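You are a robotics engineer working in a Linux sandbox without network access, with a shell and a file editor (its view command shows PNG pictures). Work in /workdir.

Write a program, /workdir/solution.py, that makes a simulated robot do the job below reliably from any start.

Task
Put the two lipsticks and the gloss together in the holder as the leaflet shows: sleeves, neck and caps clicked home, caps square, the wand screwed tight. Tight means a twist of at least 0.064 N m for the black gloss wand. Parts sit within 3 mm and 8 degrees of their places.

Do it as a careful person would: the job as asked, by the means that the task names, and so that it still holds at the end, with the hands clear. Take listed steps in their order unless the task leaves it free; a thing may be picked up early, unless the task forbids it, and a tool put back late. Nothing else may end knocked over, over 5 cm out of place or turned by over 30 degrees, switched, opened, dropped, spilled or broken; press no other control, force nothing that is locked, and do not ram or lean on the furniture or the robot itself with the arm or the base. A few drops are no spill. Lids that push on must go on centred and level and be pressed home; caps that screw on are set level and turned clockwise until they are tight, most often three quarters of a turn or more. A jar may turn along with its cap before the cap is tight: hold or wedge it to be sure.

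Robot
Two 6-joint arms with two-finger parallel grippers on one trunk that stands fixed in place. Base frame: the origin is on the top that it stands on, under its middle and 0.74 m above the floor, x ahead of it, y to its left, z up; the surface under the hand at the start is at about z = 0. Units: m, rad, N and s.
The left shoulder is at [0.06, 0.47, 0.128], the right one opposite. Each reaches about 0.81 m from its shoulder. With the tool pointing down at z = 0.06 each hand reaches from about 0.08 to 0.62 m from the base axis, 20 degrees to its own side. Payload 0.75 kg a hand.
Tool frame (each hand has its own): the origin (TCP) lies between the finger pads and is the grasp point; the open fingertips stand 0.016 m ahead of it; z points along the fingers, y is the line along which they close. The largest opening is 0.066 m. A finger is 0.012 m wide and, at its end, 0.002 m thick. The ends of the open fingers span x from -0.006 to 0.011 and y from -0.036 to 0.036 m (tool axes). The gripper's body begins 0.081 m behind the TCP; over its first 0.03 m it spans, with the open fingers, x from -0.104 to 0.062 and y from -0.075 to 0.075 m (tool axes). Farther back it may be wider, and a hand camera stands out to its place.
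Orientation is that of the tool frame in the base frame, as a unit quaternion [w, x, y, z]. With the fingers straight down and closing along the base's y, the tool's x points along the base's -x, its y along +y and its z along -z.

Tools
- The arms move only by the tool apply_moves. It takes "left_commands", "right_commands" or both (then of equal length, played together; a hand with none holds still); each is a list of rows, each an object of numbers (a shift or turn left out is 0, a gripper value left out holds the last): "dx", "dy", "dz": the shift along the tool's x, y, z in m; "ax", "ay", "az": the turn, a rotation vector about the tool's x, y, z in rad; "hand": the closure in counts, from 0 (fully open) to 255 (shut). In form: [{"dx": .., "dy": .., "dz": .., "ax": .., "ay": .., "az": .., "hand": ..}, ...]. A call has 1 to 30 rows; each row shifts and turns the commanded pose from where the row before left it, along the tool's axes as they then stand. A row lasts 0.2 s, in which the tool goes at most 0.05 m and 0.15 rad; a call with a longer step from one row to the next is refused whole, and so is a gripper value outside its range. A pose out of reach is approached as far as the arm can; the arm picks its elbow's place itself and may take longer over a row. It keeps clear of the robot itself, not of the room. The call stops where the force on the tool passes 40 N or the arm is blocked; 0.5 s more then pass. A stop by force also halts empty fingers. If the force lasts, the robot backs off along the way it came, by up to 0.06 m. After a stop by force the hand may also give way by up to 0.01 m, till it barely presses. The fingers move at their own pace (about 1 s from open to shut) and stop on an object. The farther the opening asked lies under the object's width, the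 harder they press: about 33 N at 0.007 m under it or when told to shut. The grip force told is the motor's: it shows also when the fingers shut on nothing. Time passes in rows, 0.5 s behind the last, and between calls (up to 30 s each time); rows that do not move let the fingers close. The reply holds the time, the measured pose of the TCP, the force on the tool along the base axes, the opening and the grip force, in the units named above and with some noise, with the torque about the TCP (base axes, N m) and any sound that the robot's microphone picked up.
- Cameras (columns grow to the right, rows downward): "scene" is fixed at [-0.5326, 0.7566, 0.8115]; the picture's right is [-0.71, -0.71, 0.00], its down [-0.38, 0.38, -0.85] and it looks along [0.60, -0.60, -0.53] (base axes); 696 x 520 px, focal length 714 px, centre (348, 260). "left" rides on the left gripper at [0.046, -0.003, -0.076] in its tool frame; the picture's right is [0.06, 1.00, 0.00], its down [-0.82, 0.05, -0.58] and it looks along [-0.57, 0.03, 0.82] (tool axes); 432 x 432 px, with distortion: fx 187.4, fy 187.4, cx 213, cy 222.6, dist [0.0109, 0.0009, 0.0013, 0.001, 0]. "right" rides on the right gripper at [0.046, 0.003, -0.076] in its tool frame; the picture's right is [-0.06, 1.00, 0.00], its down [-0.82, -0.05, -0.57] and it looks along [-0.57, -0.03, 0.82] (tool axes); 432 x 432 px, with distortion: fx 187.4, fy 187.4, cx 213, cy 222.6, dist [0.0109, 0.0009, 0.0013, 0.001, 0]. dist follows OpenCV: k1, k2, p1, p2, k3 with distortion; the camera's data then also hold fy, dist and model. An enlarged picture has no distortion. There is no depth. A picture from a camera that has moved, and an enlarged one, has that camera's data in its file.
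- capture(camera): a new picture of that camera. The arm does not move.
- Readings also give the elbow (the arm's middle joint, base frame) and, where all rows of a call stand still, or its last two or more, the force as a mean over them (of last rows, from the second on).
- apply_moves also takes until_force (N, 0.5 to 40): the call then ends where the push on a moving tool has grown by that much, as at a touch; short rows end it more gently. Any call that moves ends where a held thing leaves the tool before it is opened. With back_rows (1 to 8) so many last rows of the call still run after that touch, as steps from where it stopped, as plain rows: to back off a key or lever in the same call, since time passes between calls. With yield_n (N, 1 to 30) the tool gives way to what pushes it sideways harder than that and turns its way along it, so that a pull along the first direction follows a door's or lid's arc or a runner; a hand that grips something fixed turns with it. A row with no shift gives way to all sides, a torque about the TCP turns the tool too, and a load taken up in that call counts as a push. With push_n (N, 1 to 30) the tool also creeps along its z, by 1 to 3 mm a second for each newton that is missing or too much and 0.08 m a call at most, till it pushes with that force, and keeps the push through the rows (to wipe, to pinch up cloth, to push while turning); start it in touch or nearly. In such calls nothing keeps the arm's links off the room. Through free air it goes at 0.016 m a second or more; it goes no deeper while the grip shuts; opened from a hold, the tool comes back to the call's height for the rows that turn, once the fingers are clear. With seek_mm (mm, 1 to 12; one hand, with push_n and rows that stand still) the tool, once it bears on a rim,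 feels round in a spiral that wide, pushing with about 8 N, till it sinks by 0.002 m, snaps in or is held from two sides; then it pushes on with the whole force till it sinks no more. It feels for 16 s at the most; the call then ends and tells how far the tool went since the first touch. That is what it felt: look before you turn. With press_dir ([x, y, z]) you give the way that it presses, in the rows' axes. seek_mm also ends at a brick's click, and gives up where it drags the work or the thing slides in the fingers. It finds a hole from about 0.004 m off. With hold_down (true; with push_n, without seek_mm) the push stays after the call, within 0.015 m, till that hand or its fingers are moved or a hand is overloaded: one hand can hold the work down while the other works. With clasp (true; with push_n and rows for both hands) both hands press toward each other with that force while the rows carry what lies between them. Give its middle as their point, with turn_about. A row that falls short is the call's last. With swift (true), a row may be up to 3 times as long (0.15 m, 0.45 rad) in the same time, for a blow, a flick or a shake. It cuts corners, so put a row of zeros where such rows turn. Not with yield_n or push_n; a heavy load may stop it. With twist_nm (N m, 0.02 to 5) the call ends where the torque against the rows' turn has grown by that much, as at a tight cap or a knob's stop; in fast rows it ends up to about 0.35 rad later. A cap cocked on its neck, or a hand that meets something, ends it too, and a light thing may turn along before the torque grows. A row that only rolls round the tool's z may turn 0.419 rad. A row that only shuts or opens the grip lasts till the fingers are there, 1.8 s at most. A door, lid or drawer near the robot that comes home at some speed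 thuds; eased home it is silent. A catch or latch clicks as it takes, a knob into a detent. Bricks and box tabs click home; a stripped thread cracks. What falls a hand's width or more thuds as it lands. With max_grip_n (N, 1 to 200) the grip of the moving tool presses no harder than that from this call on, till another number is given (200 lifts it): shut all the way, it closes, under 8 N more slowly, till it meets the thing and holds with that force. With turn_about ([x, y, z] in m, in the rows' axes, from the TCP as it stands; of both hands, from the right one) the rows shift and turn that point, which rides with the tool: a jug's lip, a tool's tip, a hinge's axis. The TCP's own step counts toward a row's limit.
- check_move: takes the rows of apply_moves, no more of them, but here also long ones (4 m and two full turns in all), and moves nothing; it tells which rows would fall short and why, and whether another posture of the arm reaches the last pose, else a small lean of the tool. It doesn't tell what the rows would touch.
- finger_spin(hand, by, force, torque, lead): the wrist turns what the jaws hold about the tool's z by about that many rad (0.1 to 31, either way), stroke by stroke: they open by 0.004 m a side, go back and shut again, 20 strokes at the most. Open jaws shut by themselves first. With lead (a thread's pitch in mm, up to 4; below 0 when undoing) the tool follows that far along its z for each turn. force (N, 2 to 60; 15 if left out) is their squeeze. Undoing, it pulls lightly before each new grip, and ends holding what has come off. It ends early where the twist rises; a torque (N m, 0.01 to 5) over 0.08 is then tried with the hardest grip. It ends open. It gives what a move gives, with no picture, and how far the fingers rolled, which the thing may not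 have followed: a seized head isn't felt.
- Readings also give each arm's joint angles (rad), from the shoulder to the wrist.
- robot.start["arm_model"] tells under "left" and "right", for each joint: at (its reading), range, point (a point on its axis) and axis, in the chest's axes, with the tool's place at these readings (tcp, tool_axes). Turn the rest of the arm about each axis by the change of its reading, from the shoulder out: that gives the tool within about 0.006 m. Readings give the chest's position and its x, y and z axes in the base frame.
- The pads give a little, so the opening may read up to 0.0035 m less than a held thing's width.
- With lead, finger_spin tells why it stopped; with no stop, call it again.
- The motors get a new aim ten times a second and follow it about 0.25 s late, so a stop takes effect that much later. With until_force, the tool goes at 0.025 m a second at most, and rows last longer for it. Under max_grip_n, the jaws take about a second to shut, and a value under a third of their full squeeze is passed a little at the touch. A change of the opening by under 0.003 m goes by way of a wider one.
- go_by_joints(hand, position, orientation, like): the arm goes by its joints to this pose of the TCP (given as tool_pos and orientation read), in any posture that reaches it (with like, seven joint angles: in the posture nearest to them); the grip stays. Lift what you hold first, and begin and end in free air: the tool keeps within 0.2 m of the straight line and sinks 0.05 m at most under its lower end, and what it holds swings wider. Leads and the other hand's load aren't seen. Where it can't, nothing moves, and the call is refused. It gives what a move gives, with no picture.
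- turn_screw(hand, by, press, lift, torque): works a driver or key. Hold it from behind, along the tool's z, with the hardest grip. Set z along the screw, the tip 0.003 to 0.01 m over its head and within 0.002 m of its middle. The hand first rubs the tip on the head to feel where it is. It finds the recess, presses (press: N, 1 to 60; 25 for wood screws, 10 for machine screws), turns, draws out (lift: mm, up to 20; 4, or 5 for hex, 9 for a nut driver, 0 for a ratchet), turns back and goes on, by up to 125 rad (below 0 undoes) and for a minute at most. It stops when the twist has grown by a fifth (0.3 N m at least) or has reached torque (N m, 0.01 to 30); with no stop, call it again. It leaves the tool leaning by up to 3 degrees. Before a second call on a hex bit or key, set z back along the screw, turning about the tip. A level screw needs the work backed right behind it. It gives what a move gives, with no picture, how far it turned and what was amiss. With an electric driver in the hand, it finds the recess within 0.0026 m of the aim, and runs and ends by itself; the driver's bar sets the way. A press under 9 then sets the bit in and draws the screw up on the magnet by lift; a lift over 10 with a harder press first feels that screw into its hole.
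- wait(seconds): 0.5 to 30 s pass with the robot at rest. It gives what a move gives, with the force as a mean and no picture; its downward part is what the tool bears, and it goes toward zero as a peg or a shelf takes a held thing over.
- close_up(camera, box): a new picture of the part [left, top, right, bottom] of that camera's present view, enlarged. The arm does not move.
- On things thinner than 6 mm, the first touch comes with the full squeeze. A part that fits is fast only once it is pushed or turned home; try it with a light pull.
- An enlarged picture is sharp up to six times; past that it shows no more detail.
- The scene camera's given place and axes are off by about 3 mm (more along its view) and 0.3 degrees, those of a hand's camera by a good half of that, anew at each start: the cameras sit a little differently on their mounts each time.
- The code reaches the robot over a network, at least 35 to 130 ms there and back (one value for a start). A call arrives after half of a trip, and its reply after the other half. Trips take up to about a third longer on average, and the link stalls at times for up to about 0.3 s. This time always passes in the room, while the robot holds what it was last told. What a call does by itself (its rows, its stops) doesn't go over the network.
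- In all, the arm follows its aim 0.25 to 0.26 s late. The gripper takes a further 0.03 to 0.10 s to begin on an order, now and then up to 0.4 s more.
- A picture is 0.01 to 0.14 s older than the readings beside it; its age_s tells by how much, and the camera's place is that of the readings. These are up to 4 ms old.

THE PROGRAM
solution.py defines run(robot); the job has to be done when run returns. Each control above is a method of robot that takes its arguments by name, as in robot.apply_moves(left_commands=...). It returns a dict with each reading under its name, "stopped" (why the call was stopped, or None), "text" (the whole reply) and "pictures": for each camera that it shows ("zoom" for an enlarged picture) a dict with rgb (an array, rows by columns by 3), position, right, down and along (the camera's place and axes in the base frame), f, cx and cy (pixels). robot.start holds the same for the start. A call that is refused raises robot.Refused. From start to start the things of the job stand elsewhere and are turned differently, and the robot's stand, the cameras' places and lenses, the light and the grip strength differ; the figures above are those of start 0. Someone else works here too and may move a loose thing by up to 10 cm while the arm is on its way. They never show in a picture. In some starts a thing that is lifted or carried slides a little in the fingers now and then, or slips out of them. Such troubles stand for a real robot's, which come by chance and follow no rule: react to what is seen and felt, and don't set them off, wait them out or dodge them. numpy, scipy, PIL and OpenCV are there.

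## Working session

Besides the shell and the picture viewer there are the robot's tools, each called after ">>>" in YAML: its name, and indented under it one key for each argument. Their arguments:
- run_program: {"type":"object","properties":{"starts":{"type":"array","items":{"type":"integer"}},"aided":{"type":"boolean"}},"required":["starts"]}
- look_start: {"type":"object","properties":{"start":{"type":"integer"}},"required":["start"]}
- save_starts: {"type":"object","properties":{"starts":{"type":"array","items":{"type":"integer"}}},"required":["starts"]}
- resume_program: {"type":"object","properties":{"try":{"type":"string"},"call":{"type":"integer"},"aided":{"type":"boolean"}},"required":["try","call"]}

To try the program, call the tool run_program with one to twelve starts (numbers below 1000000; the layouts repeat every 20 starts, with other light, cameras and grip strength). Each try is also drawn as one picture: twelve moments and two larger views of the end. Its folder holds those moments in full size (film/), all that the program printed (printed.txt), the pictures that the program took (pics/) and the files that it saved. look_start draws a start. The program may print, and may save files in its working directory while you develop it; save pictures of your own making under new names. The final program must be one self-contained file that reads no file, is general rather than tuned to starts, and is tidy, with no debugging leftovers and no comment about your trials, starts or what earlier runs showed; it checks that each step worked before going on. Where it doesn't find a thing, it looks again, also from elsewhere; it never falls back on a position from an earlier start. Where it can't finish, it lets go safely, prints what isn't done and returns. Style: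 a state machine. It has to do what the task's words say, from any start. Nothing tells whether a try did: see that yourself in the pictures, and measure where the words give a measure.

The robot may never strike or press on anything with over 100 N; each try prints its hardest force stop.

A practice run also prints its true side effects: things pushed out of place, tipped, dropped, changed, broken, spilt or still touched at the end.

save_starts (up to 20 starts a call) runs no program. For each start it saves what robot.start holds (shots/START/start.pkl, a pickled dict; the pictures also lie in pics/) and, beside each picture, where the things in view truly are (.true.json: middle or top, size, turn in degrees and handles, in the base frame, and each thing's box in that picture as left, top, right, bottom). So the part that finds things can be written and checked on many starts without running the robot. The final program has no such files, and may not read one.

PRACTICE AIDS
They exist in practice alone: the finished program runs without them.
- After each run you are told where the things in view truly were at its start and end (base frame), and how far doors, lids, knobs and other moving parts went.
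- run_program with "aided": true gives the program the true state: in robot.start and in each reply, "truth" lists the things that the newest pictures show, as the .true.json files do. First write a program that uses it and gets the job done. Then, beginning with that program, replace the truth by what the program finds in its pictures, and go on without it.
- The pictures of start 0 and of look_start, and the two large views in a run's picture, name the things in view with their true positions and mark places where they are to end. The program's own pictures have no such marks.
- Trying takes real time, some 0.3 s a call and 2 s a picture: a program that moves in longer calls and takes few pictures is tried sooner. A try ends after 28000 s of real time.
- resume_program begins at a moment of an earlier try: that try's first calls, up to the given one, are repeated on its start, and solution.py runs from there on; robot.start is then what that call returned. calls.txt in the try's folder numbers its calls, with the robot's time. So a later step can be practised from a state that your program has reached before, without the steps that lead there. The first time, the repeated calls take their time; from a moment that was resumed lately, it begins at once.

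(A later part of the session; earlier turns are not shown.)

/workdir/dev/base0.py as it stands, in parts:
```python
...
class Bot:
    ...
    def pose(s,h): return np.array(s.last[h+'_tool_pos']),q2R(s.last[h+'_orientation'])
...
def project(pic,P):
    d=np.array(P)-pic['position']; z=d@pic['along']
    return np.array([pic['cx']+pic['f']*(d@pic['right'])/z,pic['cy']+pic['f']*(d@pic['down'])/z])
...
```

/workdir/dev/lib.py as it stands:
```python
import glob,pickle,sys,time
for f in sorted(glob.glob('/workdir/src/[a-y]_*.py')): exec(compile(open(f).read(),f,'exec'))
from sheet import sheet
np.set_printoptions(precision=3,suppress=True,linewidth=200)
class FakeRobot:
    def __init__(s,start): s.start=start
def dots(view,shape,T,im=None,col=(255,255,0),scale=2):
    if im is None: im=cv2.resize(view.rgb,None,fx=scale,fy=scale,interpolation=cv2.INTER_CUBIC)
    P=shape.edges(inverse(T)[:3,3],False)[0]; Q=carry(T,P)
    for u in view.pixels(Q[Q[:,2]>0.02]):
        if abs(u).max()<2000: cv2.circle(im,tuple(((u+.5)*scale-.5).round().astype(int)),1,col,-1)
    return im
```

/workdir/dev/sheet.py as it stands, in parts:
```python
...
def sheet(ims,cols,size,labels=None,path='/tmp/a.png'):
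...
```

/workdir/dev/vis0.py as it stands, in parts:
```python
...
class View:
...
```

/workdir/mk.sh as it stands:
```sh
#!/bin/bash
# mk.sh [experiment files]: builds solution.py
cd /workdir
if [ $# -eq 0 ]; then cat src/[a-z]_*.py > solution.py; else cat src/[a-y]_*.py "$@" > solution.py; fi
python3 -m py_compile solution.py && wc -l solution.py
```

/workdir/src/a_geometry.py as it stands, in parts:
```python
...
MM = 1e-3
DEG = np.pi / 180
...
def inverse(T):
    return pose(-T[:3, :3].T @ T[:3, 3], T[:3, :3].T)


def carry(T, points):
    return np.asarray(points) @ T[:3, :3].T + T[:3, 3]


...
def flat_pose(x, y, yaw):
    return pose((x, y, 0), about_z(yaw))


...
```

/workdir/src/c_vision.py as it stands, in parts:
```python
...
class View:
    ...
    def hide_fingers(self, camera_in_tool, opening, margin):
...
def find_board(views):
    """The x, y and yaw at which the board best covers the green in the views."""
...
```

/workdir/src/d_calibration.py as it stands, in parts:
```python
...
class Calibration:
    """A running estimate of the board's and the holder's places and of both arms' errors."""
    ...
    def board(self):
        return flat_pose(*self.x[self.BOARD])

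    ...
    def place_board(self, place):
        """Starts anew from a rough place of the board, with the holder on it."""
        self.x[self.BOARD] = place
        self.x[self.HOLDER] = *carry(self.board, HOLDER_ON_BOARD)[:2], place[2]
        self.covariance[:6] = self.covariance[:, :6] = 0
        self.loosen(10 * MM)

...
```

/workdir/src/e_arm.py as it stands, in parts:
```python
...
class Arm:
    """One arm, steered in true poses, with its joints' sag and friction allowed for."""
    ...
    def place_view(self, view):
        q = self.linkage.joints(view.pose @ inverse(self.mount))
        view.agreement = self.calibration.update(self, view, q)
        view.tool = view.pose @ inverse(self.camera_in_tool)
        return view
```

```bash
cd /workdir; cat dev/xbase.py dev/ex10.py dev/sheet.py; ls -la runs/019_start200 runs/010_start9; grep -n "" truth_all.txt | head -50
```

```text
import pickle, time
np.set_printoptions(precision=2, suppress=True, linewidth=200)
LOG = []
def setup(robot):
    cal = Calibration(); CAL.append(cal)
    arms = {h: Arm(robot, h, cal) for h in ("left", "right")}
    views = [View(robot.start["pictures"][c]) for c in ("left", "right", "scene")]
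    for a, v in zip(arms.values(), views): v.hide_fingers(a.mount, a.opening, 3 * MM)
    cal.place_board(find_board(views))
    for a, v in zip(arms.values(), views): a.place_view(v)
    return cal, arms
def go(arm, T, step=0.04):
    return arm.follow(arm.line(T, step))
def err(arm, T):
    M = arm.tool
    return np.r_[(carry(M, FINGER_TIP) - carry(T, FINGER_TIP)) / MM, turn_vector(M[:3, :3] @ T[:3, :3].T) / DEG]
TRUTH = {}
def note(reply):
    for t in reply.get("truth", []): TRUTH[t["name"]] = t
CAL = []
def find(name):
    t = dict([t for n, t in TRUTH.items() if all(w in n for w in name.split())][0])
    b = TRUTH["green work board"]
    M = CAL[0].board @ inverse(flat_pose(*b["centre"][:2], (b["yaw"] + 90) * DEG))
    t["centre"] = carry(M, t["centre"])
    return t
def brief(name):
    t = find(name); return f"{name}: {np.array(t['centre'])*1000} yaw {t['yaw']} tilt {t['tilt']} z {t['foot_top_z']}"
def shot(arm, box=(0, 0, 432, 432), tag="", cal=True):
    r = arm.robot.close_up(camera=arm.name, box=[int(b) for b in box]); note(r)
    v = View(r["pictures"]["zoom"])
    if cal: arm.place_view(v)
    LOG.append(dict(tag=tag, pic=r["pictures"]["zoom"], truth=r.get("truth"), arm=arm.name, pose=v.pose, tool=arm.tool, opening=arm.opening, holder=arm.calibration.holder, board=arm.calibration.board))
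    return v
def save(): pickle.dump(LOG, open("log.pkl", "wb"))
def warm(cal, arms, which=("right", "left")):
    B = cal.board[:3, 3]
    if "left" not in which: go(arms["left"], pose((0.27, 0.42, 0.22), tool_axes(0)))
    for h, s in (("right", -1), ("left", 1)):
        if h not in which: continue
        a = arms[h]
        for p, hd in (((-0.12, 0.08, 0.17), 0), ((-0.05, 0.17, 0.15), -60), ((-0.02, 0.2, 0.15), -110)):
            go(a, pose(B + np.multiply(p, (1, s, 1)), tool_axes(s * hd * DEG))); shot(a, tag="warm")
        go(a, pose((0.27, 0.42 * s, 0.22), tool_axes(0)))
def travel(arm, T, z=0.15):
    M = arm.tool
    path = []
    if M[2, 3] < z - 0.005: go(arm, shifted(M, (0, 0, z - M[2, 3])), 0.02)
    go(arm, shifted(T, (0, 0, max(0, z - T[2, 3]))))
    go(arm, T, 0.02)
def tip_pose(p, R): return pose(np.array(p) - R @ FINGER_TIP, R)
def say(arm, tag):
    r = arm.reply; n = arm.name
    extra = [l for l in r["text"].split("\n") if not l.startswith(("left", "right", "time_s", "chest", "stops so", "stopped"))]
    print(tag, "tip", carry(arm.tool, FINGER_TIP) / MM, "w %.1f g %.1f" % (arm.opening / MM, r[n + "_grip_force"]), "F", r[n + "_ft_force"], "t", r["time_s"], r["stopped"], extra)
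def grab(arm, name, heading, below, tilt=0, grip=200, back=0):
    t = find(name); c = np.array(t["centre"]); top = t["foot_top_z"][1]
    T = tip_pose((c[0], c[1], top - below * MM), tool_axes(heading * DEG, tilt * DEG))
    T = nudged(T, [back * MM, 0, 0, 0, 0, 0]); arm.set_opening(t["size"][0] + 0.014)
    above = shifted(T, (0, 0, below * MM + 0.008))
    travel(arm, above); arm.settle(above, 0.6 * MM, 4)
    go(arm, T, 0.01); arm.settle(T, 0.6 * MM, 4); say(arm, "at " + name)
    G = inverse(arm.tool) @ pose((c[0], c[1], t["foot_top_z"][0]), about_z(heading * DEG))
    G[1, 3] = 0
    arm.set_opening(0, max_grip_n=grip); say(arm, "shut")
    go(arm, shifted(arm.tool, (0, 0, 0.07)), 0.02); say(arm, "lifted")
    shot(arm, (113, 70, 313, 270), "held " + name, cal=False); print(brief(name), "expected foot", (arm.tool @ G)[:3, 3] / MM)
    return G
def pocket(cal, k): return carry(cal.holder, (0, k * POCKET_PITCH * MM, HOLDER_TOP))
def watch(arm, point, heading):
    R = tool_axes(heading * DEG, 25 * DEG)
    cam = pose((0, 0, 0), R) @ arm.camera_in_tool
    T = pose(point - 0.34 * (about_z(heading * DEG) @ unit(np.array([1, 0, -0.55]))) - cam[:3, 3], R)
    travel(arm, T)
def peek(arm, point, tag, half=36):
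    u = View.pixels(type("V", (), dict(centre=np.array([213, 222.6]), focal=187.4)), carry(inverse(arm.tool @ arm.camera_in_tool), point))
    u = np.clip(u, half, 432 - half)
    return shot(arm, (u[0] - half, u[1] - half, u[0] + half, u[1] + half), tag, cal=False)
def down_dir(arm): return [float(v) for v in -arm.tool[2, :3]]
def put(arm, G, name, k, rim, heading, depth, presses=(), off=(0, 0), release=True, limit=8):
    cal = arm.calibration
    def target(z):
        P = pocket(cal, k); P[2] = z; P[:2] += np.array(off) * MM
        return pose(P, about_z(heading * DEG + cal.x[5])) @ inverse(G)
    def foot(): return (arm.tool @ G)[:3, 3]
    travel(arm, target((rim + 18) * MM)); shot(arm, (113, 70, 313, 270), "over " + name)
    go(arm, target((rim + 6) * MM), 0.01); print("PUT", name, off)
    for step in range(30):
        z = foot()[2]
        if z < (rim - depth + 0.7) * MM: break
        T = target(max(z - (2 if z > (rim - 3) * MM else 4) * MM, (rim - depth - 1) * MM))
        arm.follow([arm.joints(T)]); F = arm.reply[arm.name + "_ft_force"]
        print("   ", (foot() - (T @ G)[:3, 3])[:2] / MM, "z %.1f" % (foot()[2] / MM), F, arm.reply.get("heard", ""))
        if F[2] > limit: break
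    for f in presses:
        arm.press(foot(), f); print("  press", f, (foot() - (T @ G)[:3, 3])[:2] / MM, "z %.1f" % (foot()[2] / MM), arm.reply[arm.name + "_ft_force"], "SNAP" if "heard" in arm.reply["text"] else "")
    shot(arm, (113, 70, 313, 270), "in " + name, cal=False); print(brief(name))
    if release: let_go(arm, name)
def let_go(arm, name):
    arm.rest(); arm.set_opening(find(name)["size"][0] + 0.012, max_grip_n=200)
    go(arm, shifted(arm.tool, (0, 0, 0.04)), 0.015); shot(arm, (113, 70, 313, 270), "after " + name); print("END", brief(name))
def park(arm): travel(arm, pose((0.27, 0.42 * np.sign(arm.linkage.shoulder[1]), 0.22), tool_axes(0)), 0.17)
def thaw(robot, blob):
    import base64
    d = pickle.loads(base64.b64decode(blob))
    cal = Calibration(); CAL.append(cal); cal.x, cal.covariance = d["x"], d["P"]; TRUTH.update(d["truth"])
    arms = {}
    r = robot.wait(seconds=0.5)
    for h in ("left", "right"):
        a = arms[h] = Arm.__new__(Arm); a.robot, a.name, a.calibration = robot, h, cal
        a.linkage = Linkage(d[h][0]); a.mount = d[h][1]; a.read(r); a.aim = d[h][2] if d[h][2] is not None else a.q
    return cal, arms, d["extra"]
def feasible(arm, T):
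    q = arm.joints(T)
    ok = (q > JOINT_LOW).all() and (q < JOINT_HIGH).all() and distance(arm.tool_at(q), T) < 0.002
    body = carry(T, [[x, y, z] for x in (-0.104, 0.062) for y in (-0.075, 0.075) for z in (-0.08, -0.13)] + [[0, 0, 0.016]])
    foot = CAL[0].board[0, 3] + 0.13
    return ok and (body[:, 0] < foot + 0.5 * body[:, 2] - 0.005).all() and body[:, 2].min() > 0.118 and np.hypot(*body[:, :2].T).min() > 0.06
def jgo(arm, T):
    q0, q1 = arm.q, arm.joints(T); A = arm.tool
    h0 = q0[5]
    n = int(max(np.abs(q1 - q0).max() / 0.1, distance(A, T) / 0.035)) + 2
    path = []
    for s in (1 - np.cos(np.linspace(0, np.pi, n + 1)[1:])) / 2:
        M = arm.tool_at(q0 + s * (q1 - q0))
        path.append(arm.joints(pose(A[:3, 3] + s * (T[:3, 3] - A[:3, 3]) + UP * 0.03 * np.sin(np.pi * s), M[:3, :3])))
    arm.follow(path)
def zoom_at(arm, point, half, tag):
    u = View.pixels(type("V", (), dict(centre=np.array([213, 222.6]), focal=187.4)), carry(inverse(arm.tool @ arm.camera_in_tool), point))
    u = np.clip(u, half, 432 - half)
    return shot(arm, (u[0] - half, u[1] - half, u[0] + half, u[1] + half), tag, cal=False)
def run(robot):
    note(robot.start)
    cal, arms = setup(robot); L, R = arms["left"], arms["right"]
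    jgo(L, pose((0.27, 0.45, 0.22), tool_axes(0)))
    for arm, s in ((R, -1), (L, 1)):
        for k, (x, y, hd) in enumerate(((-0.14, 0.17, 0), (0.0, 0.17, 0), (-0.05, 0.18, -90), (-0.05, 0.37, -90), (-0.30, 0.19, 0))):
            Rm = tool_axes(s * hd * DEG, 10 * DEG)
            T = pose(carry(cal.board, (x, s * y, 0.30)) - Rm @ arm.mount[:3, 3], Rm)
            if not feasible(arm, T): print("infeasible", arm.name, k, arm.joints(T))
            jgo(arm, T)
            if k in (0, 2): shot(arm, tag=f"survey {k} full")
            shot(arm, (0, 0, 228, 228), f"survey {k} a", cal=False); shot(arm, (204, 0, 432, 228), f"survey {k} b", cal=False)
        jgo(arm, pose((0.27, 0.45 * s, 0.22), tool_axes(0)))
    r = robot.capture(camera="scene"); note(r); LOG.append(dict(tag="scene", pic=r["pictures"]["scene"], truth=r["truth"]))
    names = [n for n in TRUTH if any(w in n for w in ("case", "bullet", "tube", "sleeve", "cap", "neck", "wand"))]
    for arm, s in ((R, -1), (L, 1)):
        for n in sorted(names, key=lambda n: -s * find(n)["centre"][1]):
            c = find(n)["centre"]
            if c[1] * s <= 0: continue
            out = np.arctan2(*(c - arm.linkage.shoulder)[1::-1]); done = []
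            options = [(out + dh * DEG, t * DEG, 0.122, 0) for t in (0, 10, 20, 30) for dh in (0, 40 * s, -40 * s)]
            sets = [options]
            for side in ((1, -1) if find(n)["tilt"] > 5 else (s,) if "silver" in n else ()):
                sets.append([(out + dh * side * DEG, t * DEG, 0.13, b) for dh in (90, 70, 50, 30) for t, b in ((25, 0.09), (15, 0.06), (35, 0.12))])
            for options in sets:
                for hd, t, z, b in options:
                    T = tip_pose(np.r_[c[:2], z] - b * about_z(hd)[:, 0] - 0.03 * np.sin(t) * about_z(hd)[:, 0], tool_axes(hd, t))
                    if feasible(arm, T):
                        jgo(arm, T); zoom_at(arm, c, 60, "close " + n); break
        jgo(arm, pose((0.27, 0.45 * s, 0.22), tool_axes(0)))
    for l in LOG: l["pic"] = dict(l["pic"], rgb=cv2.imencode(".png", l["pic"]["rgb"])[1])
    start = {k: v for k, v in robot.start.items()}
    pickle.dump(dict(log=LOG, start=start, truth=TRUTH, x=cal.x), open("data.pkl", "wb"))
import sys,pickle,numpy as np,cv2
def sheet(ims,cols,size,labels=None,path='/tmp/a.png'):
    rows=(len(ims)+cols-1)//cols
    W,H=(size,size) if np.isscalar(size) else size
    out=np.zeros((rows*H,cols*W,3),np.uint8)
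    for i,im in enumerate(ims):
        t=cv2.resize(np.ascontiguousarray(im),(W,H),interpolation=cv2.INTER_AREA if im.shape[1]>W else cv2.INTER_CUBIC)
        if labels: cv2.putText(t,str(labels[i]),(2,12),0,0.42,(255,255,0),1)
        out[i//cols*H:(i//cols+1)*H,i%cols*W:(i%cols+1)*W]=t
    cv2.imwrite(path,out[...,::-1])
runs/010_start9:
total 18500
drwxr-xr-x  2 agent agent     4096 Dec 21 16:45 .
drwxr-xr-x 34 agent agent     4096 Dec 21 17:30 ..
-rw-r--r--  1 agent agent     6007 Jan  1  1970 calls.txt
-rw-r--r--  1 agent agent  1417637 Jan  1  1970 film.png
-rw-r--r--  1 agent agent 17462262 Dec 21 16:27 log.pkl
-rw-r--r--  1 agent agent     6818 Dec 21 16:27 printed.txt
-rw-r--r--  1 agent agent    32362 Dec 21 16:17 solution.py

runs/019_start200:
total 12272
drwxr-xr-x  4 agent agent     4096 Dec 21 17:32 .
drwxr-xr-x 34 agent agent     4096 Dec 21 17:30 ..
-rw-r--r--  1 agent agent     1408 Jan  1  1970 calls.txt
-rw-r--r--  1 agent agent 11030026 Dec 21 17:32 data.pkl
drwxr-xr-x  2 agent agent     4096 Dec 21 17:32 film
-rw-r--r--  1 agent agent  1476148 Jan  1  1970 film.png
drwxr-xr-x  2 agent agent     4096 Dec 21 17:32 pics
-rw-r--r--  1 agent agent        0 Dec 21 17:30 printed.txt
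-rw-r--r--  1 agent agent    36162 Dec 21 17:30 solution.py
1:--- 0
2:   black gloss wand [0.38, -0.225, 0.06] [0.019, 0.019, 0.088] 90.0 0 [0.016, 0.104] 
3:   coral gloss tube [0.396, -0.298, 0.033] [0.019, 0.019, 0.066] -126.0 0 [0.0, 0.066] 
4:   garnet lipstick bullet [0.441, -0.069, 0.006] [0.012, 0.012, 0.036] 90.0 90 [-0.003, 0.014] 
5:   garnet lipstick cap [0.322, 0.275, 0.026] [0.022, 0.022, 0.051] 13.0 0 [0.0, 0.051] 
6:   garnet lipstick case [0.395, 0.019, 0.02] [0.022, 0.022, 0.024] -33.0 0 [0.008, 0.032] 
7:   gold twist sleeve [0.268, 0.229, 0.032] [0.016, 0.016, 0.048] 100.0 0 [0.008, 0.056] 
8:   green work board [0.3, -0.01, 0.035] [0.54, 0.24, 0.07] -90.0 0 [0.0, 0.07] 
9:   lip set leaflet [0.559, 0.019, 0.133] [0.42, 0.193, 0.265] -90.0 0 [0.0, 0.265] 
10:   petal lipstick bullet [0.191, 0.038, 0.026] [0.012, 0.012, 0.036] -68.0 0 [0.008, 0.044] 
11:   petal lipstick cap [0.158, 0.239, 0.026] [0.022, 0.022, 0.051] 1.0 0 [0.0, 0.051] 
12:   petal lipstick case [0.112, 0.07, 0.012] [0.022, 0.022, 0.024] 87.0 0 [0.0, 0.024] 
13:   silver twist sleeve [0.125, 0.006, 0.024] [0.016, 0.016, 0.048] 162.0 0 [0.0, 0.048] 
14:   steel lipstick holder [0.29, -0.01, 0.019] [0.184, 0.07, 0.022] -90.0 0 [0.008, 0.03] 
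15:   white wash cloth [0.255, -0.442, 0.019] None None None None 
16:   white wiper neck [0.218, -0.058, 0.019] [0.018, 0.018, 0.022] -131.0 0 [0.008, 0.03] 
17:--- 1
18:   black gloss wand [0.38, -0.275, 0.06] [0.019, 0.019, 0.088] 90.0 0 [0.016, 0.104] 
19:   coral gloss tube [0.131, -0.28, 0.01] [0.019, 0.019, 0.066] 12.0 90 [0.0, 0.019] 
20:   garnet lipstick bullet [0.398, 0.02, 0.026] [0.012, 0.012, 0.036] 17.0 0 [0.008, 0.044] 
21:   garnet lipstick cap [0.439, 0.064, 0.026] [0.022, 0.022, 0.051] 46.0 0 [0.0, 0.051] 
22:   garnet lipstick case [0.384, -0.122, 0.02] [0.022, 0.022, 0.024] 41.0 0 [0.008, 0.032] 
23:   gold twist sleeve [0.242, 0.225, 0.024] [0.016, 0.016, 0.048] -130.0 0 [0.0, 0.048] 
24:   green work board [0.3, -0.06, 0.035] [0.54, 0.24, 0.07] -90.0 0 [0.0, 0.07] 
25:   lip set leaflet [0.565, -0.06, 0.133] [0.42, 0.193, 0.265] -90.0 0 [0.0, 0.265] 
26:   petal lipstick bullet [0.131, -0.061, 0.018] [0.012, 0.012, 0.036] 179.0 0 [0.0, 0.036] 
27:   petal lipstick cap [0.221, 0.018, 0.034] [0.022, 0.022, 0.051] -160.0 0 [0.008, 0.059] 
28:   petal lipstick case [0.367, -0.074, 0.02] [0.022, 0.022, 0.024] 85.0 0 [0.008, 0.032] 
29:   silver twist sleeve [0.145, -0.123, 0.008] [0.016, 0.016, 0.048] -90.0 90 [-0.003, 0.019] 
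30:   steel lipstick holder [0.29, -0.06, 0.019] [0.184, 0.07, 0.022] -90.0 0 [0.008, 0.03] 
31:   white wash cloth [0.255, -0.492, 0.019] None None None None 
32:   white wiper neck [0.321, -0.368, 0.011] [0.018, 0.018, 0.022] 6.0 0 [0.0, 0.022] 
33:--- 2
34:   black gloss wand [0.38, -0.225, 0.06] [0.019, 0.019, 0.088] 90.0 0 [0.016, 0.104] 
35:   coral gloss tube [0.438, -0.183, 0.033] [0.019, 0.019, 0.066] -152.0 0 [0.0, 0.066] 
36:   garnet lipstick bullet [0.37, -0.122, 0.026] [0.012, 0.012, 0.036] 139.0 0 [0.008, 0.044] 
37:   garnet lipstick cap [0.353, 0.107, 0.034] [0.022, 0.022, 0.051] 89.0 0 [0.008, 0.059] 
38:   garnet lipstick case [0.372, 0.2, 0.02] [0.022, 0.022, 0.024] 31.0 0 [0.008, 0.032] 
39:   gold twist sleeve [0.386, 0.028, 0.032] [0.016, 0.016, 0.048] 132.0 0 [0.008, 0.056] 
40:   green work board [0.3, -0.01, 0.035] [0.54, 0.24, 0.07] -90.0 0 [0.0, 0.07] 
41:   lip set leaflet [0.565, -0.01, 0.133] [0.42, 0.193, 0.265] -90.0 0 [0.0, 0.265] 
42:   petal lipstick bullet [0.153, 0.103, 0.018] [0.012, 0.012, 0.036] -139.0 0 [0.0, 0.036] 
43:   petal lipstick cap [0.32, 0.252, 0.034] [0.022, 0.022, 0.051] 81.0 0 [0.008, 0.059] 
44:   petal lipstick case [0.127, -0.021, 0.012] [0.022, 0.022, 0.024] -28.0 0 [0.0, 0.024] 
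45:   silver twist sleeve [0.161, 0.231, 0.024] [0.016, 0.016, 0.048] -112.0 0 [0.0, 0.048] 
46:   steel lipstick holder [0.29, -0.01, 0.019] [0.184, 0.07, 0.022] -90.0 0 [0.008, 0.03] 
47:   white wash cloth [0.255, -0.442, 0.019] None None None None 
48:   white wiper neck [0.173, -0.062, 0.011] [0.018, 0.018, 0.022] -179.0 0 [0.0, 0.022] 
49:--- 3
50:   black gloss wand [0.38, -0.225, 0.06] [0.019, 0.019, 0.088] 90.0 0 [0.016, 0.104] 
```

View /workdir/start0/pics/000_scene.png

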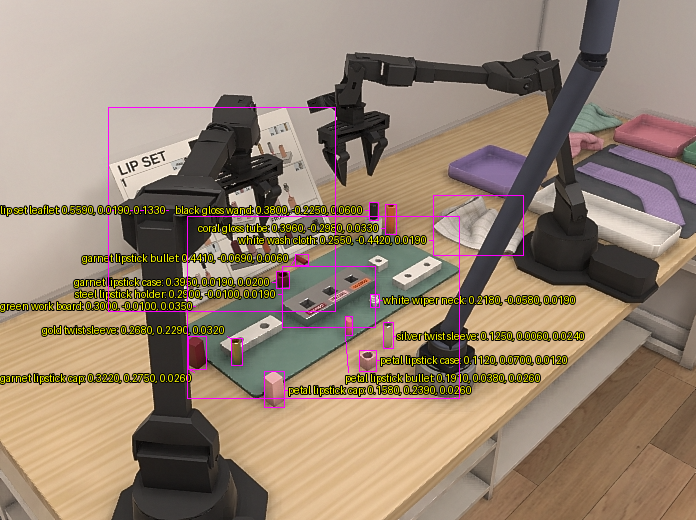

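```bash
cd /workdir; ./mk.sh dev/xbase.py dev/ex10.py
```

```text
769 solution.py
```

>>> run_program:
  starts: [202,208,209,210,211,213,216,217,218,219]
  aided: true

```text
start 202: the program ran to its end; ended at 101 s after 66 calls; force stops 0; side effects: none; picture: runs/020_start202/film.png
truly, at the start (base frame, m): garnet lipstick case middle [0.372, 0.2, 0.02], turned 31.0 degrees; garnet lipstick bullet middle [0.37, -0.122, 0.026], turned 139.0 degrees; petal lipstick case middle [0.127, -0.021, 0.012], turned -28.0 degrees; petal lipstick bullet middle [0.153, 0.103, 0.018], turned -139.0 degrees; coral gloss tube middle [0.438, -0.183, 0.033], turned -152.0 degrees; gold twist sleeve middle [0.386, 0.028, 0.032], turned 132.0 degrees; garnet lipstick cap middle [0.353, 0.107, 0.034], turned 89.0 degrees; silver twist sleeve middle [0.161, 0.231, 0.024], turned -112.0 degrees; petal lipstick cap middle [0.32, 0.252, 0.034], turned 81.0 degrees; white wiper neck middle [0.173, -0.062, 0.011], turned -179.0 degrees; black gloss wand middle [0.38, -0.225, 0.06], turned 90.0 degrees; steel lipstick holder middle [0.29, -0.01, 0.019], turned -90.0 degrees; green work board middle [0.3, -0.01, 0.035], turned -90.0 degrees; lip set leaflet middle [0.565, -0.01, 0.133], turned -90.0 degrees; white wash cloth middle [0.255, -0.442, 0.019]
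truly, at the end (base frame, m): garnet lipstick case middle [0.372, 0.2, 0.02], turned 31.0 degrees; garnet lipstick bullet middle [0.37, -0.122, 0.026], turned 139.0 degrees; petal lipstick case middle [0.127, -0.021, 0.012], turned -28.0 degrees; petal lipstick bullet middle [0.153, 0.103, 0.018], turned -139.0 degrees; coral gloss tube middle [0.438, -0.183, 0.033], turned -152.0 degrees; gold twist sleeve middle [0.386, 0.028, 0.032], turned 132.0 degrees; garnet lipstick cap middle [0.353, 0.107, 0.034], turned 89.0 degrees; silver twist sleeve middle [0.161, 0.231, 0.024], turned -112.0 degrees; petal lipstick cap middle [0.32, 0.252, 0.034], turned 81.0 degrees; white wiper neck middle [0.173, -0.062, 0.011], turned -179.0 degrees; black gloss wand middle [0.38, -0.225, 0.06], turned 90.0 degrees; white wash cloth middle [0.255, -0.442, 0.019]; lilac tray middle [0.39, -0.705, 0.018], turned -90.0 degrees; white tray middle [0.075, -0.662, 0.018], turned -90.0 degrees

start 208: the program ran to its end; ended at 89 s after 66 calls; force stops 0; side effects: none; picture: runs/020_start208/film.png
truly, at the start (base frame, m): garnet lipstick case middle [0.26, 0.247, 0.02], turned 140.0 degrees; garnet lipstick bullet middle [0.481, -0.023, 0.018], turned 65.0 degrees; petal lipstick case middle [0.399, 0.196, 0.02], turned -55.0 degrees; petal lipstick bullet middle [0.439, -0.297, 0.018], turned 9.0 degrees; coral gloss tube middle [0.272, 0.08, 0.041], turned 8.0 degrees; gold twist sleeve middle [0.219, 0.133, 0.024], turned 55.0 degrees; garnet lipstick cap middle [0.422, 0.056, 0.034], turned -90.0 degrees; silver twist sleeve middle [0.177, -0.028, 0.024], turned 155.0 degrees; petal lipstick cap middle [0.312, 0.179, 0.034], turned 136.0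 degrees; white wiper neck middle [0.303, -0.242, 0.019], turned 173.0 degrees; black gloss wand middle [0.43, -0.225, 0.06], turned 90.0 degrees; steel lipstick holder middle [0.34, -0.01, 0.019], turned -90.0 degrees; green work board middle [0.35, -0.01, 0.035], turned -90.0 degrees; lip set leaflet middle [0.613, -0.032, 0.133], turned -91.0 degrees; white wash cloth middle [0.305, -0.442, 0.019]
truly, at the end (base frame, m): garnet lipstick case middle [0.26, 0.247, 0.02], turned 140.0 degrees; garnet lipstick bullet middle [0.481, -0.023, 0.018], turned 65.0 degrees; petal lipstick case middle [0.399, 0.196, 0.02], turned -55.0 degrees; coral gloss tube middle [0.272, 0.08, 0.041], turned 8.0 degrees; gold twist sleeve middle [0.219, 0.133, 0.024], turned 55.0 degrees; garnet lipstick cap middle [0.422, 0.056, 0.034], turned -90.0 degrees; silver twist sleeve middle [0.177, -0.028, 0.024], turned 155.0 degrees; petal lipstick cap middle [0.312, 0.179, 0.034], turned 136.0 degrees; white wiper neck middle [0.303, -0.242, 0.019], turned 173.0 degrees; black gloss wand middle [0.43, -0.225, 0.06], turned 90.0 degrees; white wash cloth middle [0.305, -0.442, 0.019]; white tray middle [0.125, -0.662, 0.018], turned -90.0 degrees; lilac tray middle [0.44, -0.705, 0.018], turned -90.0 degrees

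start 209: the program ran to its end; ended at 95 s after 66 calls; force stops 0; side effects: none; picture: runs/020_start209/film.png
truly, at the start (base frame, m): garnet lipstick case middle [0.188, 0.07, 0.02], turned -36.0 degrees; garnet lipstick bullet middle [0.444, 0.023, 0.018], turned 106.0 degrees; petal lipstick case middle [0.383, -0.012, 0.02], turned -32.0 degrees; petal lipstick bullet middle [0.381, -0.084, 0.026], turned 132.0 degrees; coral gloss tube middle [0.365, -0.273, 0.041], turned 158.0 degrees; gold twist sleeve middle [0.416, 0.268, 0.024], turned 42.0 degrees; garnet lipstick cap middle [0.396, 0.107, 0.034], turned -46.0 degrees; silver twist sleeve middle [0.407, 0.048, 0.032], turned -87.0 degrees; petal lipstick cap middle [0.191, 0.121, 0.034], turned 122.0 degrees; white wiper neck middle [0.436, -0.017, 0.011], turned -164.0 degrees; black gloss wand middle [0.38, -0.225, 0.06], turned 90.0 degrees; steel lipstick holder middle [0.29, -0.01, 0.019], turned -90.0 degrees; green work board middle [0.3, -0.01, 0.035], turned -90.0 degrees; lip set leaflet middle [0.565, -0.01, 0.133], turned -90.0 degrees; white wash cloth middle [0.255, -0.442, 0.019]
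truly, at the end (base frame, m): garnet lipstick case middle [0.188, 0.07, 0.02], turned -36.0 degrees; garnet lipstick bullet middle [0.444, 0.023, 0.018], turned 106.0 degrees; petal lipstick case middle [0.383, -0.012, 0.02], turned -32.0 degrees; petal lipstick bullet middle [0.381, -0.084, 0.026], turned 132.0 degrees; coral gloss tube middle [0.365, -0.273, 0.041], turned 158.0 degrees; gold twist sleeve middle [0.416, 0.268, 0.024], turned 42.0 degrees; garnet lipstick cap middle [0.396, 0.107, 0.034], turned -46.0 degrees; silver twist sleeve middle [0.407, 0.048, 0.032], turned -87.0 degrees; petal lipstick cap middle [0.191, 0.121, 0.034], turned 122.0 degrees; white wiper neck middle [0.436, -0.017, 0.011], turned -164.0 degrees; black gloss wand middle [0.38, -0.225, 0.06], turned 90.0 degrees; white wash cloth middle [0.255, -0.442, 0.019]; lilac tray middle [0.39, -0.705, 0.018], turned -90.0 degrees; white tray middle [0.075, -0.662, 0.018], turned -90.0 degrees

start 210: the program ran to its end; ended at 104 s after 67 calls; force stops 0; side effects: none; picture: runs/020_start210/film.png
truly, at the start (base frame, m): garnet lipstick case middle [0.472, 0.279, 0.012], turned -175.0 degrees; garnet lipstick bullet middle [0.482, -0.048, 0.018], turned 113.0 degrees; petal lipstick case middle [0.339, 0.302, 0.012], turned 52.0 degrees; petal lipstick bullet middle [0.192, -0.186, 0.018], turned -33.0 degrees; coral gloss tube middle [0.486, -0.253, 0.033], turned 106.0 degrees; gold twist sleeve middle [0.415, -0.038, 0.032], turned 28.0 degrees; garnet lipstick cap middle [0.261, -0.075, 0.034], turned 99.0 degrees; silver twist sleeve middle [0.482, 0.181, 0.024], turned 74.0 degrees; petal lipstick cap middle [0.214, 0.22, 0.026], turned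 -69.0 degrees; white wiper neck middle [0.491, -0.146, 0.011], turned -144.0 degrees; black gloss wand middle [0.43, -0.225, 0.06], turned 90.0 degrees; steel lipstick holder middle [0.34, -0.01, 0.019], turned -90.0 degrees; green work board middle [0.35, -0.01, 0.035], turned -90.0 degrees; lip set leaflet middle [0.615, -0.01, 0.133], turned -90.0 degrees; white wash cloth middle [0.305, -0.442, 0.019]
truly, at the end (base frame, m): garnet lipstick case middle [0.472, 0.279, 0.012], turned -175.0 degrees; garnet lipstick bullet middle [0.482, -0.048, 0.018], turned 113.0 degrees; petal lipstick case middle [0.339, 0.302, 0.012], turned 52.0 degrees; petal lipstick bullet middle [0.192, -0.186, 0.018], turned -33.0 degrees; coral gloss tube middle [0.486, -0.253, 0.033], turned 106.0 degrees; gold twist sleeve middle [0.415, -0.038, 0.032], turned 28.0 degrees; garnet lipstick cap middle [0.261, -0.075, 0.034], turned 99.0 degrees; silver twist sleeve middle [0.482, 0.181, 0.024], turned 74.0 degrees; petal lipstick cap middle [0.214, 0.22, 0.026], turned -69.0 degrees; white wiper neck middle [0.491, -0.146, 0.011], turned -144.0 degrees; black gloss wand middle [0.43, -0.225, 0.06], turned 90.0 degrees; white wash cloth middle [0.305, -0.442, 0.019]; white tray middle [0.125, -0.662, 0.018], turned -90.0 degrees; lilac tray middle [0.44, -0.705, 0.018], turned -90.0 degrees

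start 211: the program ran to its end; ended at 99 s after 67 calls; force stops 0; side effects: none; picture: runs/020_start211/film.png
truly, at the start (base frame, m): garnet lipstick case middle [0.304, 0.147, 0.02], turned 122.0 degrees; garnet lipstick bullet middle [0.267, -0.002, 0.026], turned 125.0 degrees; petal lipstick case middle [0.13, -0.053, 0.012], turned 163.0 degrees; petal lipstick bullet middle [0.284, 0.036, 0.026], turned -163.0 degrees; coral gloss tube middle [0.499, -0.345, 0.033], turned -154.0 degrees; gold twist sleeve middle [0.468, 0.008, 0.032], turned 39.0 degrees; garnet lipstick cap middle [0.468, 0.226, 0.026], turned 133.0 degrees; silver twist sleeve middle [0.337, 0.237, 0.024], turned -149.0 degrees; petal lipstick cap middle [0.299, 0.076, 0.034], turned -137.0 degrees; white wiper neck middle [0.217, -0.126, 0.011], turned -152.0 degrees; black gloss wand middle [0.43, -0.275, 0.06], turned 90.0 degrees; steel lipstick holder middle [0.34, -0.06, 0.019], turned -90.0 degrees; green work board middle [0.35, -0.06, 0.035], turned -90.0 degrees; lip set leaflet middle [0.598, 0.043, 0.133], turned -91.0 degrees; white wash cloth middle [0.305, -0.492, 0.019]
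truly, at the end (base frame, m): garnet lipstick case middle [0.304, 0.147, 0.02], turned 122.0 degrees; garnet lipstick bullet middle [0.267, -0.002, 0.026], turned 125.0 degrees; petal lipstick case middle [0.13, -0.053, 0.012], turned 163.0 degrees; petal lipstick bullet middle [0.284, 0.036, 0.026], turned -163.0 degrees; coral gloss tube middle [0.499, -0.345, 0.033], turned -154.0 degrees; gold twist sleeve middle [0.468, 0.008, 0.032], turned 39.0 degrees; garnet lipstick cap middle [0.468, 0.226, 0.026], turned 133.0 degrees; silver twist sleeve middle [0.337, 0.237, 0.024], turned -149.0 degrees; petal lipstick cap middle [0.299, 0.076, 0.034], turned -137.0 degrees; white wiper neck middle [0.217, -0.126, 0.011], turned -152.0 degrees; black gloss wand middle [0.43, -0.275, 0.06], turned 90.0 degrees; white wash cloth middle [0.305, -0.492, 0.019]; white tray middle [0.125, -0.712, 0.018], turned -90.0 degrees; lilac tray middle [0.44, -0.755, 0.018], turned -90.0 degrees; green work board middle [0.35, -0.06, 0.035], turned -90.0 degrees; steel lipstick holder middle [0.34, -0.06, 0.019], turned -90.0 degrees

start 213: the program ran to its end; ended at 91 s after 66 calls; force stops 0; side effects: none; picture: runs/020_start213/film.png
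truly, at the start (base frame, m): garnet lipstick case middle [0.207, -0.025, 0.02], turned -39.0 degrees; garnet lipstick bullet middle [0.138, -0.038, 0.018], turned -73.0 degrees; petal lipstick case middle [0.436, 0.011, 0.012], turned -66.0 degrees; petal lipstick bullet middle [0.223, 0.075, 0.026], turned -167.0 degrees; coral gloss tube middle [0.276, -0.199, 0.041], turned -79.0 degrees; gold twist sleeve middle [0.161, -0.084, 0.024], turned -179.0 degrees; garnet lipstick cap middle [0.247, 0.329, 0.026], turned -146.0 degrees; silver twist sleeve middle [0.378, -0.036, 0.032], turned -55.0 degrees; petal lipstick cap middle [0.15, 0.141, 0.026], turned 120.0 degrees; white wiper neck middle [0.183, 0.085, 0.019], turned -53.0 degrees; black gloss wand middle [0.38, -0.225, 0.06], turned 90.0 degrees; steel lipstick holder middle [0.29, -0.01, 0.019], turned -90.0 degrees; green work board middle [0.3, -0.01, 0.035], turned -90.0 degrees; lip set leaflet middle [0.565, -0.01, 0.133], turned -90.0 degrees; white wash cloth middle [0.255, -0.442, 0.019]
truly, at the end (base frame, m): garnet lipstick case middle [0.207, -0.025, 0.02], turned -39.0 degrees; garnet lipstick bullet middle [0.138, -0.038, 0.018], turned -73.0 degrees; petal lipstick case middle [0.436, 0.011, 0.012], turned -66.0 degrees; petal lipstick bullet middle [0.223, 0.075, 0.026], turned -167.0 degrees; coral gloss tube middle [0.276, -0.199, 0.041], turned -79.0 degrees; gold twist sleeve middle [0.161, -0.084, 0.024], turned -179.0 degrees; garnet lipstick cap middle [0.247, 0.329, 0.026], turned -146.0 degrees; silver twist sleeve middle [0.378, -0.036, 0.032], turned -55.0 degrees; petal lipstick cap middle [0.15, 0.141, 0.026], turned 120.0 degrees; white wiper neck middle [0.183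, 0.085, 0.019], turned -53.0 degrees; white wash cloth middle [0.255, -0.442, 0.019]; lilac tray middle [0.39, -0.705, 0.018], turned -90.0 degrees; white tray middle [0.075, -0.662, 0.018], turned -90.0 degrees

start 216: the program ran to its end; ended at 112 s after 72 calls; force stops 0; side effects: none; picture: runs/020_start216/film.png
truly, at the start (base frame, m): garnet lipstick case middle [0.431, -0.124, 0.02], turned -155.0 degrees; garnet lipstick bullet middle [0.195, -0.243, 0.018], turned 131.0 degrees; petal lipstick case middle [0.428, -0.007, 0.02], turned -37.0 degrees; petal lipstick bullet middle [0.363, -0.345, 0.018], turned 95.0 degrees; coral gloss tube middle [0.316, -0.255, 0.041], turned -143.0 degrees; gold twist sleeve middle [0.492, 0.187, 0.024], turned -76.0 degrees; garnet lipstick cap middle [0.247, -0.123, 0.034], turned -136.0 degrees; silver twist sleeve middle [0.493, 0.047, 0.024], turned -100.0 degrees; petal lipstick cap middle [0.12, -0.007, 0.026], turned 169.0 degrees; white wiper neck middle [0.162, 0.044, 0.008], turned -143.0 degrees; black gloss wand middle [0.43, -0.275, 0.06], turned 90.0 degrees; white wash cloth middle [0.305, -0.492, 0.019]; steel lipstick holder middle [0.34, -0.06, 0.019], turned -90.0 degrees; green work board middle [0.35, -0.06, 0.035], turned -90.0 degrees
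truly, at the end (base frame, m): garnet lipstick case middle [0.431, -0.124, 0.02], turned -155.0 degrees; garnet lipstick bullet middle [0.195, -0.243, 0.018], turned 131.0 degrees; petal lipstick case middle [0.428, -0.007, 0.02], turned -37.0 degrees; petal lipstick bullet middle [0.363, -0.345, 0.018], turned 95.0 degrees; coral gloss tube middle [0.316, -0.255, 0.041], turned -143.0 degrees; gold twist sleeve middle [0.492, 0.187, 0.024], turned -76.0 degrees; garnet lipstick cap middle [0.247, -0.123, 0.034], turned -136.0 degrees; silver twist sleeve middle [0.493, 0.047, 0.024], turned -100.0 degrees; petal lipstick cap middle [0.12, -0.007, 0.026], turned 169.0 degrees; white wiper neck middle [0.162, 0.044, 0.008], turned -143.0 degrees; black gloss wand middle [0.43, -0.275, 0.06], turned 90.0 degrees; white wash cloth middle [0.305, -0.492, 0.019]; white tray middle [0.125, -0.712, 0.018], turned -90.0 degrees; lilac tray middle [0.44, -0.755, 0.018], turned -90.0 degrees; green work board middle [0.35, -0.06, 0.035], turned -90.0 degrees; steel lipstick holder middle [0.34, -0.06, 0.019], turned -90.0 degrees

start 217: the program ran to its end; ended at 99 s after 66 calls; force stops 0; side effects: none; picture: runs/020_start217/film.png
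truly, at the start (base frame, m): garnet lipstick case middle [0.154, 0.286, 0.012], turned -157.0 degrees; garnet lipstick bullet middle [0.406, -0.077, 0.026], turned -122.0 degrees; petal lipstick case middle [0.187, 0.073, 0.02], turned 154.0 degrees; petal lipstick bullet middle [0.376, -0.074, 0.026], turned 178.0 degrees; coral gloss tube middle [0.143, -0.012, 0.033], turned 81.0 degrees; gold twist sleeve middle [0.461, 0.235, 0.024], turned -44.0 degrees; garnet lipstick cap middle [0.253, 0.209, 0.034], turned 49.0 degrees; silver twist sleeve middle [0.403, 0.297, 0.024], turned 50.0 degrees; petal lipstick cap middle [0.197, 0.001, 0.034], turned -96.0 degrees; white wiper neck middle [0.373, 0.038, 0.019], turned -33.0 degrees; black gloss wand middle [0.38, -0.225, 0.06], turned 90.0 degrees; steel lipstick holder middle [0.29, -0.01, 0.019], turned -90.0 degrees; green work board middle [0.3, -0.01, 0.035], turned -90.0 degrees; lip set leaflet middle [0.555, -0.049, 0.133], turned -92.0 degrees
truly, at the end (base frame, m): garnet lipstick case middle [0.154, 0.286, 0.012], turned -157.0 degrees; garnet lipstick bullet middle [0.406, -0.077, 0.026], turned -122.0 degrees; petal lipstick case middle [0.187, 0.073, 0.02], turned 154.0 degrees; petal lipstick bullet middle [0.376, -0.074, 0.026], turned 178.0 degrees; coral gloss tube middle [0.143, -0.012, 0.033], turned 81.0 degrees; gold twist sleeve middle [0.461, 0.235, 0.024], turned -44.0 degrees; garnet lipstick cap middle [0.253, 0.209, 0.034], turned 49.0 degrees; silver twist sleeve middle [0.403, 0.297, 0.024], turned 50.0 degrees; petal lipstick cap middle [0.197, 0.001, 0.034], turned -96.0 degrees; white wiper neck middle [0.373, 0.038, 0.019], turned -33.0 degrees; black gloss wand middle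 [0.38, -0.225, 0.06], turned 90.0 degrees; white wash cloth middle [0.255, -0.442, 0.019]; lilac tray middle [0.39, -0.705, 0.018], turned -90.0 degrees; white tray middle [0.075, -0.662, 0.018], turned -90.0 degrees

start 218: the program ran to its end; ended at 113 s after 71 calls; force stops 0; side effects: none; picture: runs/020_start218/film.png
truly, at the start (base frame, m): garnet lipstick case middle [0.306, 0.243, 0.02], turned -98.0 degrees; garnet lipstick bullet middle [0.271, -0.253, 0.026], turned -108.0 degrees; petal lipstick case middle [0.166, 0.148, 0.015], turned -87.0 degrees; petal lipstick bullet middle [0.446, -0.275, 0.018], turned -105.0 degrees; coral gloss tube middle [0.354, -0.152, 0.041], turned -156.0 degrees; gold twist sleeve middle [0.401, 0.243, 0.032], turned 83.0 degrees; garnet lipstick cap middle [0.278, -0.154, 0.034], turned 92.0 degrees; silver twist sleeve middle [0.122, 0.055, 0.024], turned -149.0 degrees; petal lipstick cap middle [0.265, 0.187, 0.034], turned -37.0 degrees; white wiper neck middle [0.216, -0.093, 0.019], turned -178.0 degrees; black gloss wand middle [0.38, -0.225, 0.06], turned 90.0 degrees; steel lipstick holder middle [0.29, -0.01, 0.019], turned -90.0 degrees; green work board middle [0.3, -0.01, 0.035], turned -90.0 degrees; lip set leaflet middle [0.536, -0.02, 0.133], turned -89.0 degrees; white wash cloth middle [0.255, -0.442, 0.019]
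truly, at the end (base frame, m): garnet lipstick case middle [0.306, 0.243, 0.02], turned -98.0 degrees; garnet lipstick bullet middle [0.271, -0.253, 0.026], turned -108.0 degrees; petal lipstick case middle [0.166, 0.148, 0.015], turned -87.0 degrees; petal lipstick bullet middle [0.446, -0.275, 0.018], turned -105.0 degrees; coral gloss tube middle [0.354, -0.152, 0.041], turned -156.0 degrees; gold twist sleeve middle [0.401, 0.243, 0.032], turned 83.0 degrees; garnet lipstick cap middle [0.278, -0.154, 0.034], turned 92.0 degrees; silver twist sleeve middle [0.122, 0.055, 0.024], turned -149.0 degrees; petal lipstick cap middle [0.265, 0.187, 0.034], turned -37.0 degrees; white wiper neck middle [0.216, -0.093, 0.019], turned -178.0 degrees; black gloss wand middle [0.38, -0.225, 0.06], turned 90.0 degrees; white wash cloth middle [0.255, -0.442, 0.019]; lilac tray middle [0.39, -0.705, 0.018], turned -90.0 degrees; white tray middle [0.075, -0.662, 0.018], turned -90.0 degrees

start 219: the program ran to its end; ended at 105 s after 70 calls; force stops 0; side effects: none; picture: runs/020_start219/film.png
truly, at the start (base frame, m): garnet lipstick case middle [0.13, -0.015, 0.012], turned 164.0 degrees; garnet lipstick bullet middle [0.435, -0.077, 0.026], turned 136.0 degrees; petal lipstick case middle [0.249, 0.071, 0.02], turned -161.0 degrees; petal lipstick bullet middle [0.297, -0.296, 0.018], turned -21.0 degrees; coral gloss tube middle [0.348, -0.297, 0.033], turned -21.0 degrees; gold twist sleeve middle [0.389, 0.176, 0.032], turned 28.0 degrees; garnet lipstick cap middle [0.492, -0.036, 0.021], turned 90.0 degrees; silver twist sleeve middle [0.187, 0.024, 0.024], turned 0.0 degrees; petal lipstick cap middle [0.238, -0.047, 0.034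], turned 49.0 degrees; white wiper neck middle [0.435, -0.323, 0.011], turned 1.0 degrees; black gloss wand middle [0.43, -0.225, 0.06], turned 90.0 degrees; steel lipstick holder middle [0.34, -0.01, 0.019], turned -90.0 degrees; green work board middle [0.35, -0.01, 0.035], turned -90.0 degrees; lip set leaflet middle [0.607, -0.025, 0.133], turned -90.0 degrees; white wash cloth middle [0.305, -0.442, 0.019]
truly, at the end (base frame, m): garnet lipstick case middle [0.13, -0.015, 0.012], turned 164.0 degrees; garnet lipstick bullet middle [0.435, -0.077, 0.026], turned 136.0 degrees; petal lipstick case middle [0.249, 0.071, 0.02], turned -161.0 degrees; petal lipstick bullet middle [0.297, -0.296, 0.018], turned -21.0 degrees; coral gloss tube middle [0.348, -0.297, 0.033], turned -21.0 degrees; gold twist sleeve middle [0.389, 0.176, 0.032], turned 28.0 degrees; garnet lipstick cap middle [0.492, -0.036, 0.021], turned 90.0 degrees; silver twist sleeve middle [0.187, 0.024, 0.024], turned 0.0 degrees; petal lipstick cap middle [0.238, -0.047, 0.034], turned 49.0 degrees; white wiper neck middle [0.435, -0.323, 0.011], turned 1.0 degrees; black gloss wand middle [0.43, -0.225, 0.06], turned 90.0 degrees; white wash cloth middle [0.305, -0.442, 0.019]; white tray middle [0.125, -0.662, 0.018], turned -90.0 degrees; lilac tray middle [0.44, -0.705, 0.018], turned -90.0 degrees
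```

```bash
cd /workdir; mkdir -p data; for d in runs/019_start2* runs/020_start2*; do s=${d##*start}; cp $d/data.pkl data/$s.pkl; done; ls data
cat > dev/data.py <<'E'
from lib import *
import os
def replay(path, verbose=False):
    """replays the calibration; returns cal, arms, survey views, close views, truth (calibrated frame)"""
    D=pickle.load(open(path,'rb')); st=D['start']
    cal=Calibration(); arms={h:Arm(FakeRobot(st),h,cal) for h in('left','right')}
    views=[View(st['pictures'][c]) for c in('left','right','scene')]
    for a,v in zip(arms.values(),views): v.hide_fingers(a.mount,a.opening,3*MM)
    cal.place_board(find_board(views))
    for a,v in zip(arms.values(),views): a.place_view(v)
    out=[]
    for l in D['log']:
        if l['tag']=='scene': continue
        v=View(dict(l['pic'],rgb=cv2.imdecode(l['pic']['rgb'],1))); v.tag=l['tag']; a=arms[l['arm']]; a.opening=l['opening']; v.arm=l['arm']
        a.place_view(v); v.board=cal.board; v.opening=a.opening; v.cam=a.camera_in_tool; out.append(v)
        if verbose: print(l['arm'],v.tag,np.array(v.agreement),cal.x[:3]*1000)
    for v in out: v.pose=cal.board@inverse(v.board)@v.pose
    T={k:dict(t) for k,t in D['truth'].items()}
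    b=T['green work board']; M=cal.board@inverse(flat_pose(*b['centre'][:2],(b['yaw']+90)*DEG))
    for t in T.values(): t['centre']=carry(M,t['centre']); t['yaw']=None if t.get('yaw') is None else t['yaw']+np.arctan2(M[1,0],M[0,0])/DEG
    return dict(x=cal.x,P=cal.covariance,truth=T,views=[dict(rgb=v.rgb,f=v.focal,c=v.centre,pose=v.pose,tag=v.tag,arm=v.arm,opening=v.opening,cam=v.cam,agreement=v.agreement) for v in out])
def load(s):
    c=f'/tmp/cache_{s}.pkl'
    if not os.path.exists(c): pickle.dump(replay(f'/workdir/data/{s}.pkl'),open(c,'wb'))
    D=pickle.load(open(c,'rb')); cal=Calibration(); cal.x=D['x']; cal.covariance=D['P']; survey,close=[],[]
    for d in D['views']:
        P=d['pose']; v=View(dict(rgb=d['rgb'],f=d['f'],cx=d['c'][0]+.5,cy=d['c'][1]+.5,position=P[:3,3],right=P[:3,0],down=P[:3,1],along=P[:3,2]))
        v.tag=d['tag']; v.arm=d['arm']; v.agreement=d['agreement']; v.hide_fingers(d['cam'],d['opening'],0.5*MM); v.tool=v.pose@inverse(d['cam']); v.cam=d['cam']; v.opening=d['opening']
        (survey if 'survey' in v.tag else close).append(v)
    return cal,survey,close,D['truth']
def crop(v,p,half,size=160,rgb=None):
    u=v.project(np.array(p)); r=half*v.focal/carry(inverse(v.pose),p)[2]
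    A=np.array([[2*r/size,0,u[0]-r],[0,2*r/size,u[1]-r]])
    return cv2.warpAffine(v.rgb if rgb is None else rgb,A,(size,size),flags=cv2.INTER_CUBIC|cv2.WARP_INVERSE_MAP)
STARTS=list(range(200,220))
E
cd dev; time (python3 -c "
from data import *
for s in STARTS[::2]: load(s)" & python3 -c "
from data import *
for s in STARTS[1::2]: load(s)"; wait)
cat > t2.py <<'E'
from data import *
names=['garnet lipstick case','petal lipstick case','coral gloss tube','gold twist sleeve','silver twist sleeve','garnet lipstick bullet','petal lipstick bullet','garnet lipstick cap','petal lipstick cap','white wiper neck','black gloss wand']
ims=[];lab=[]
for s in map(int,sys.argv[1:]):
    cal,sv,cl,T=load(s)
    for n in names:
        vs=[v for v in cl if v.tag=='close '+n]
        ims.append(crop(vs[0],T[n]['centre'],0.04,150) if vs else np.zeros((9,9,3),np.uint8)); lab.append(s)
sheet(ims,11,150,lab)
E
python3 t2.py 200 201 203 204 205 206 207
```

```text
200.pkl
201.pkl
202.pkl
203.pkl
204.pkl
205.pkl
206.pkl
207.pkl
208.pkl
209.pkl
210.pkl
211.pkl
212.pkl
213.pkl
214.pkl
215.pkl
216.pkl
217.pkl
218.pkl
219.pkl
real	1m4.459s
user	1m55.649s
sys	0m9.311s
```

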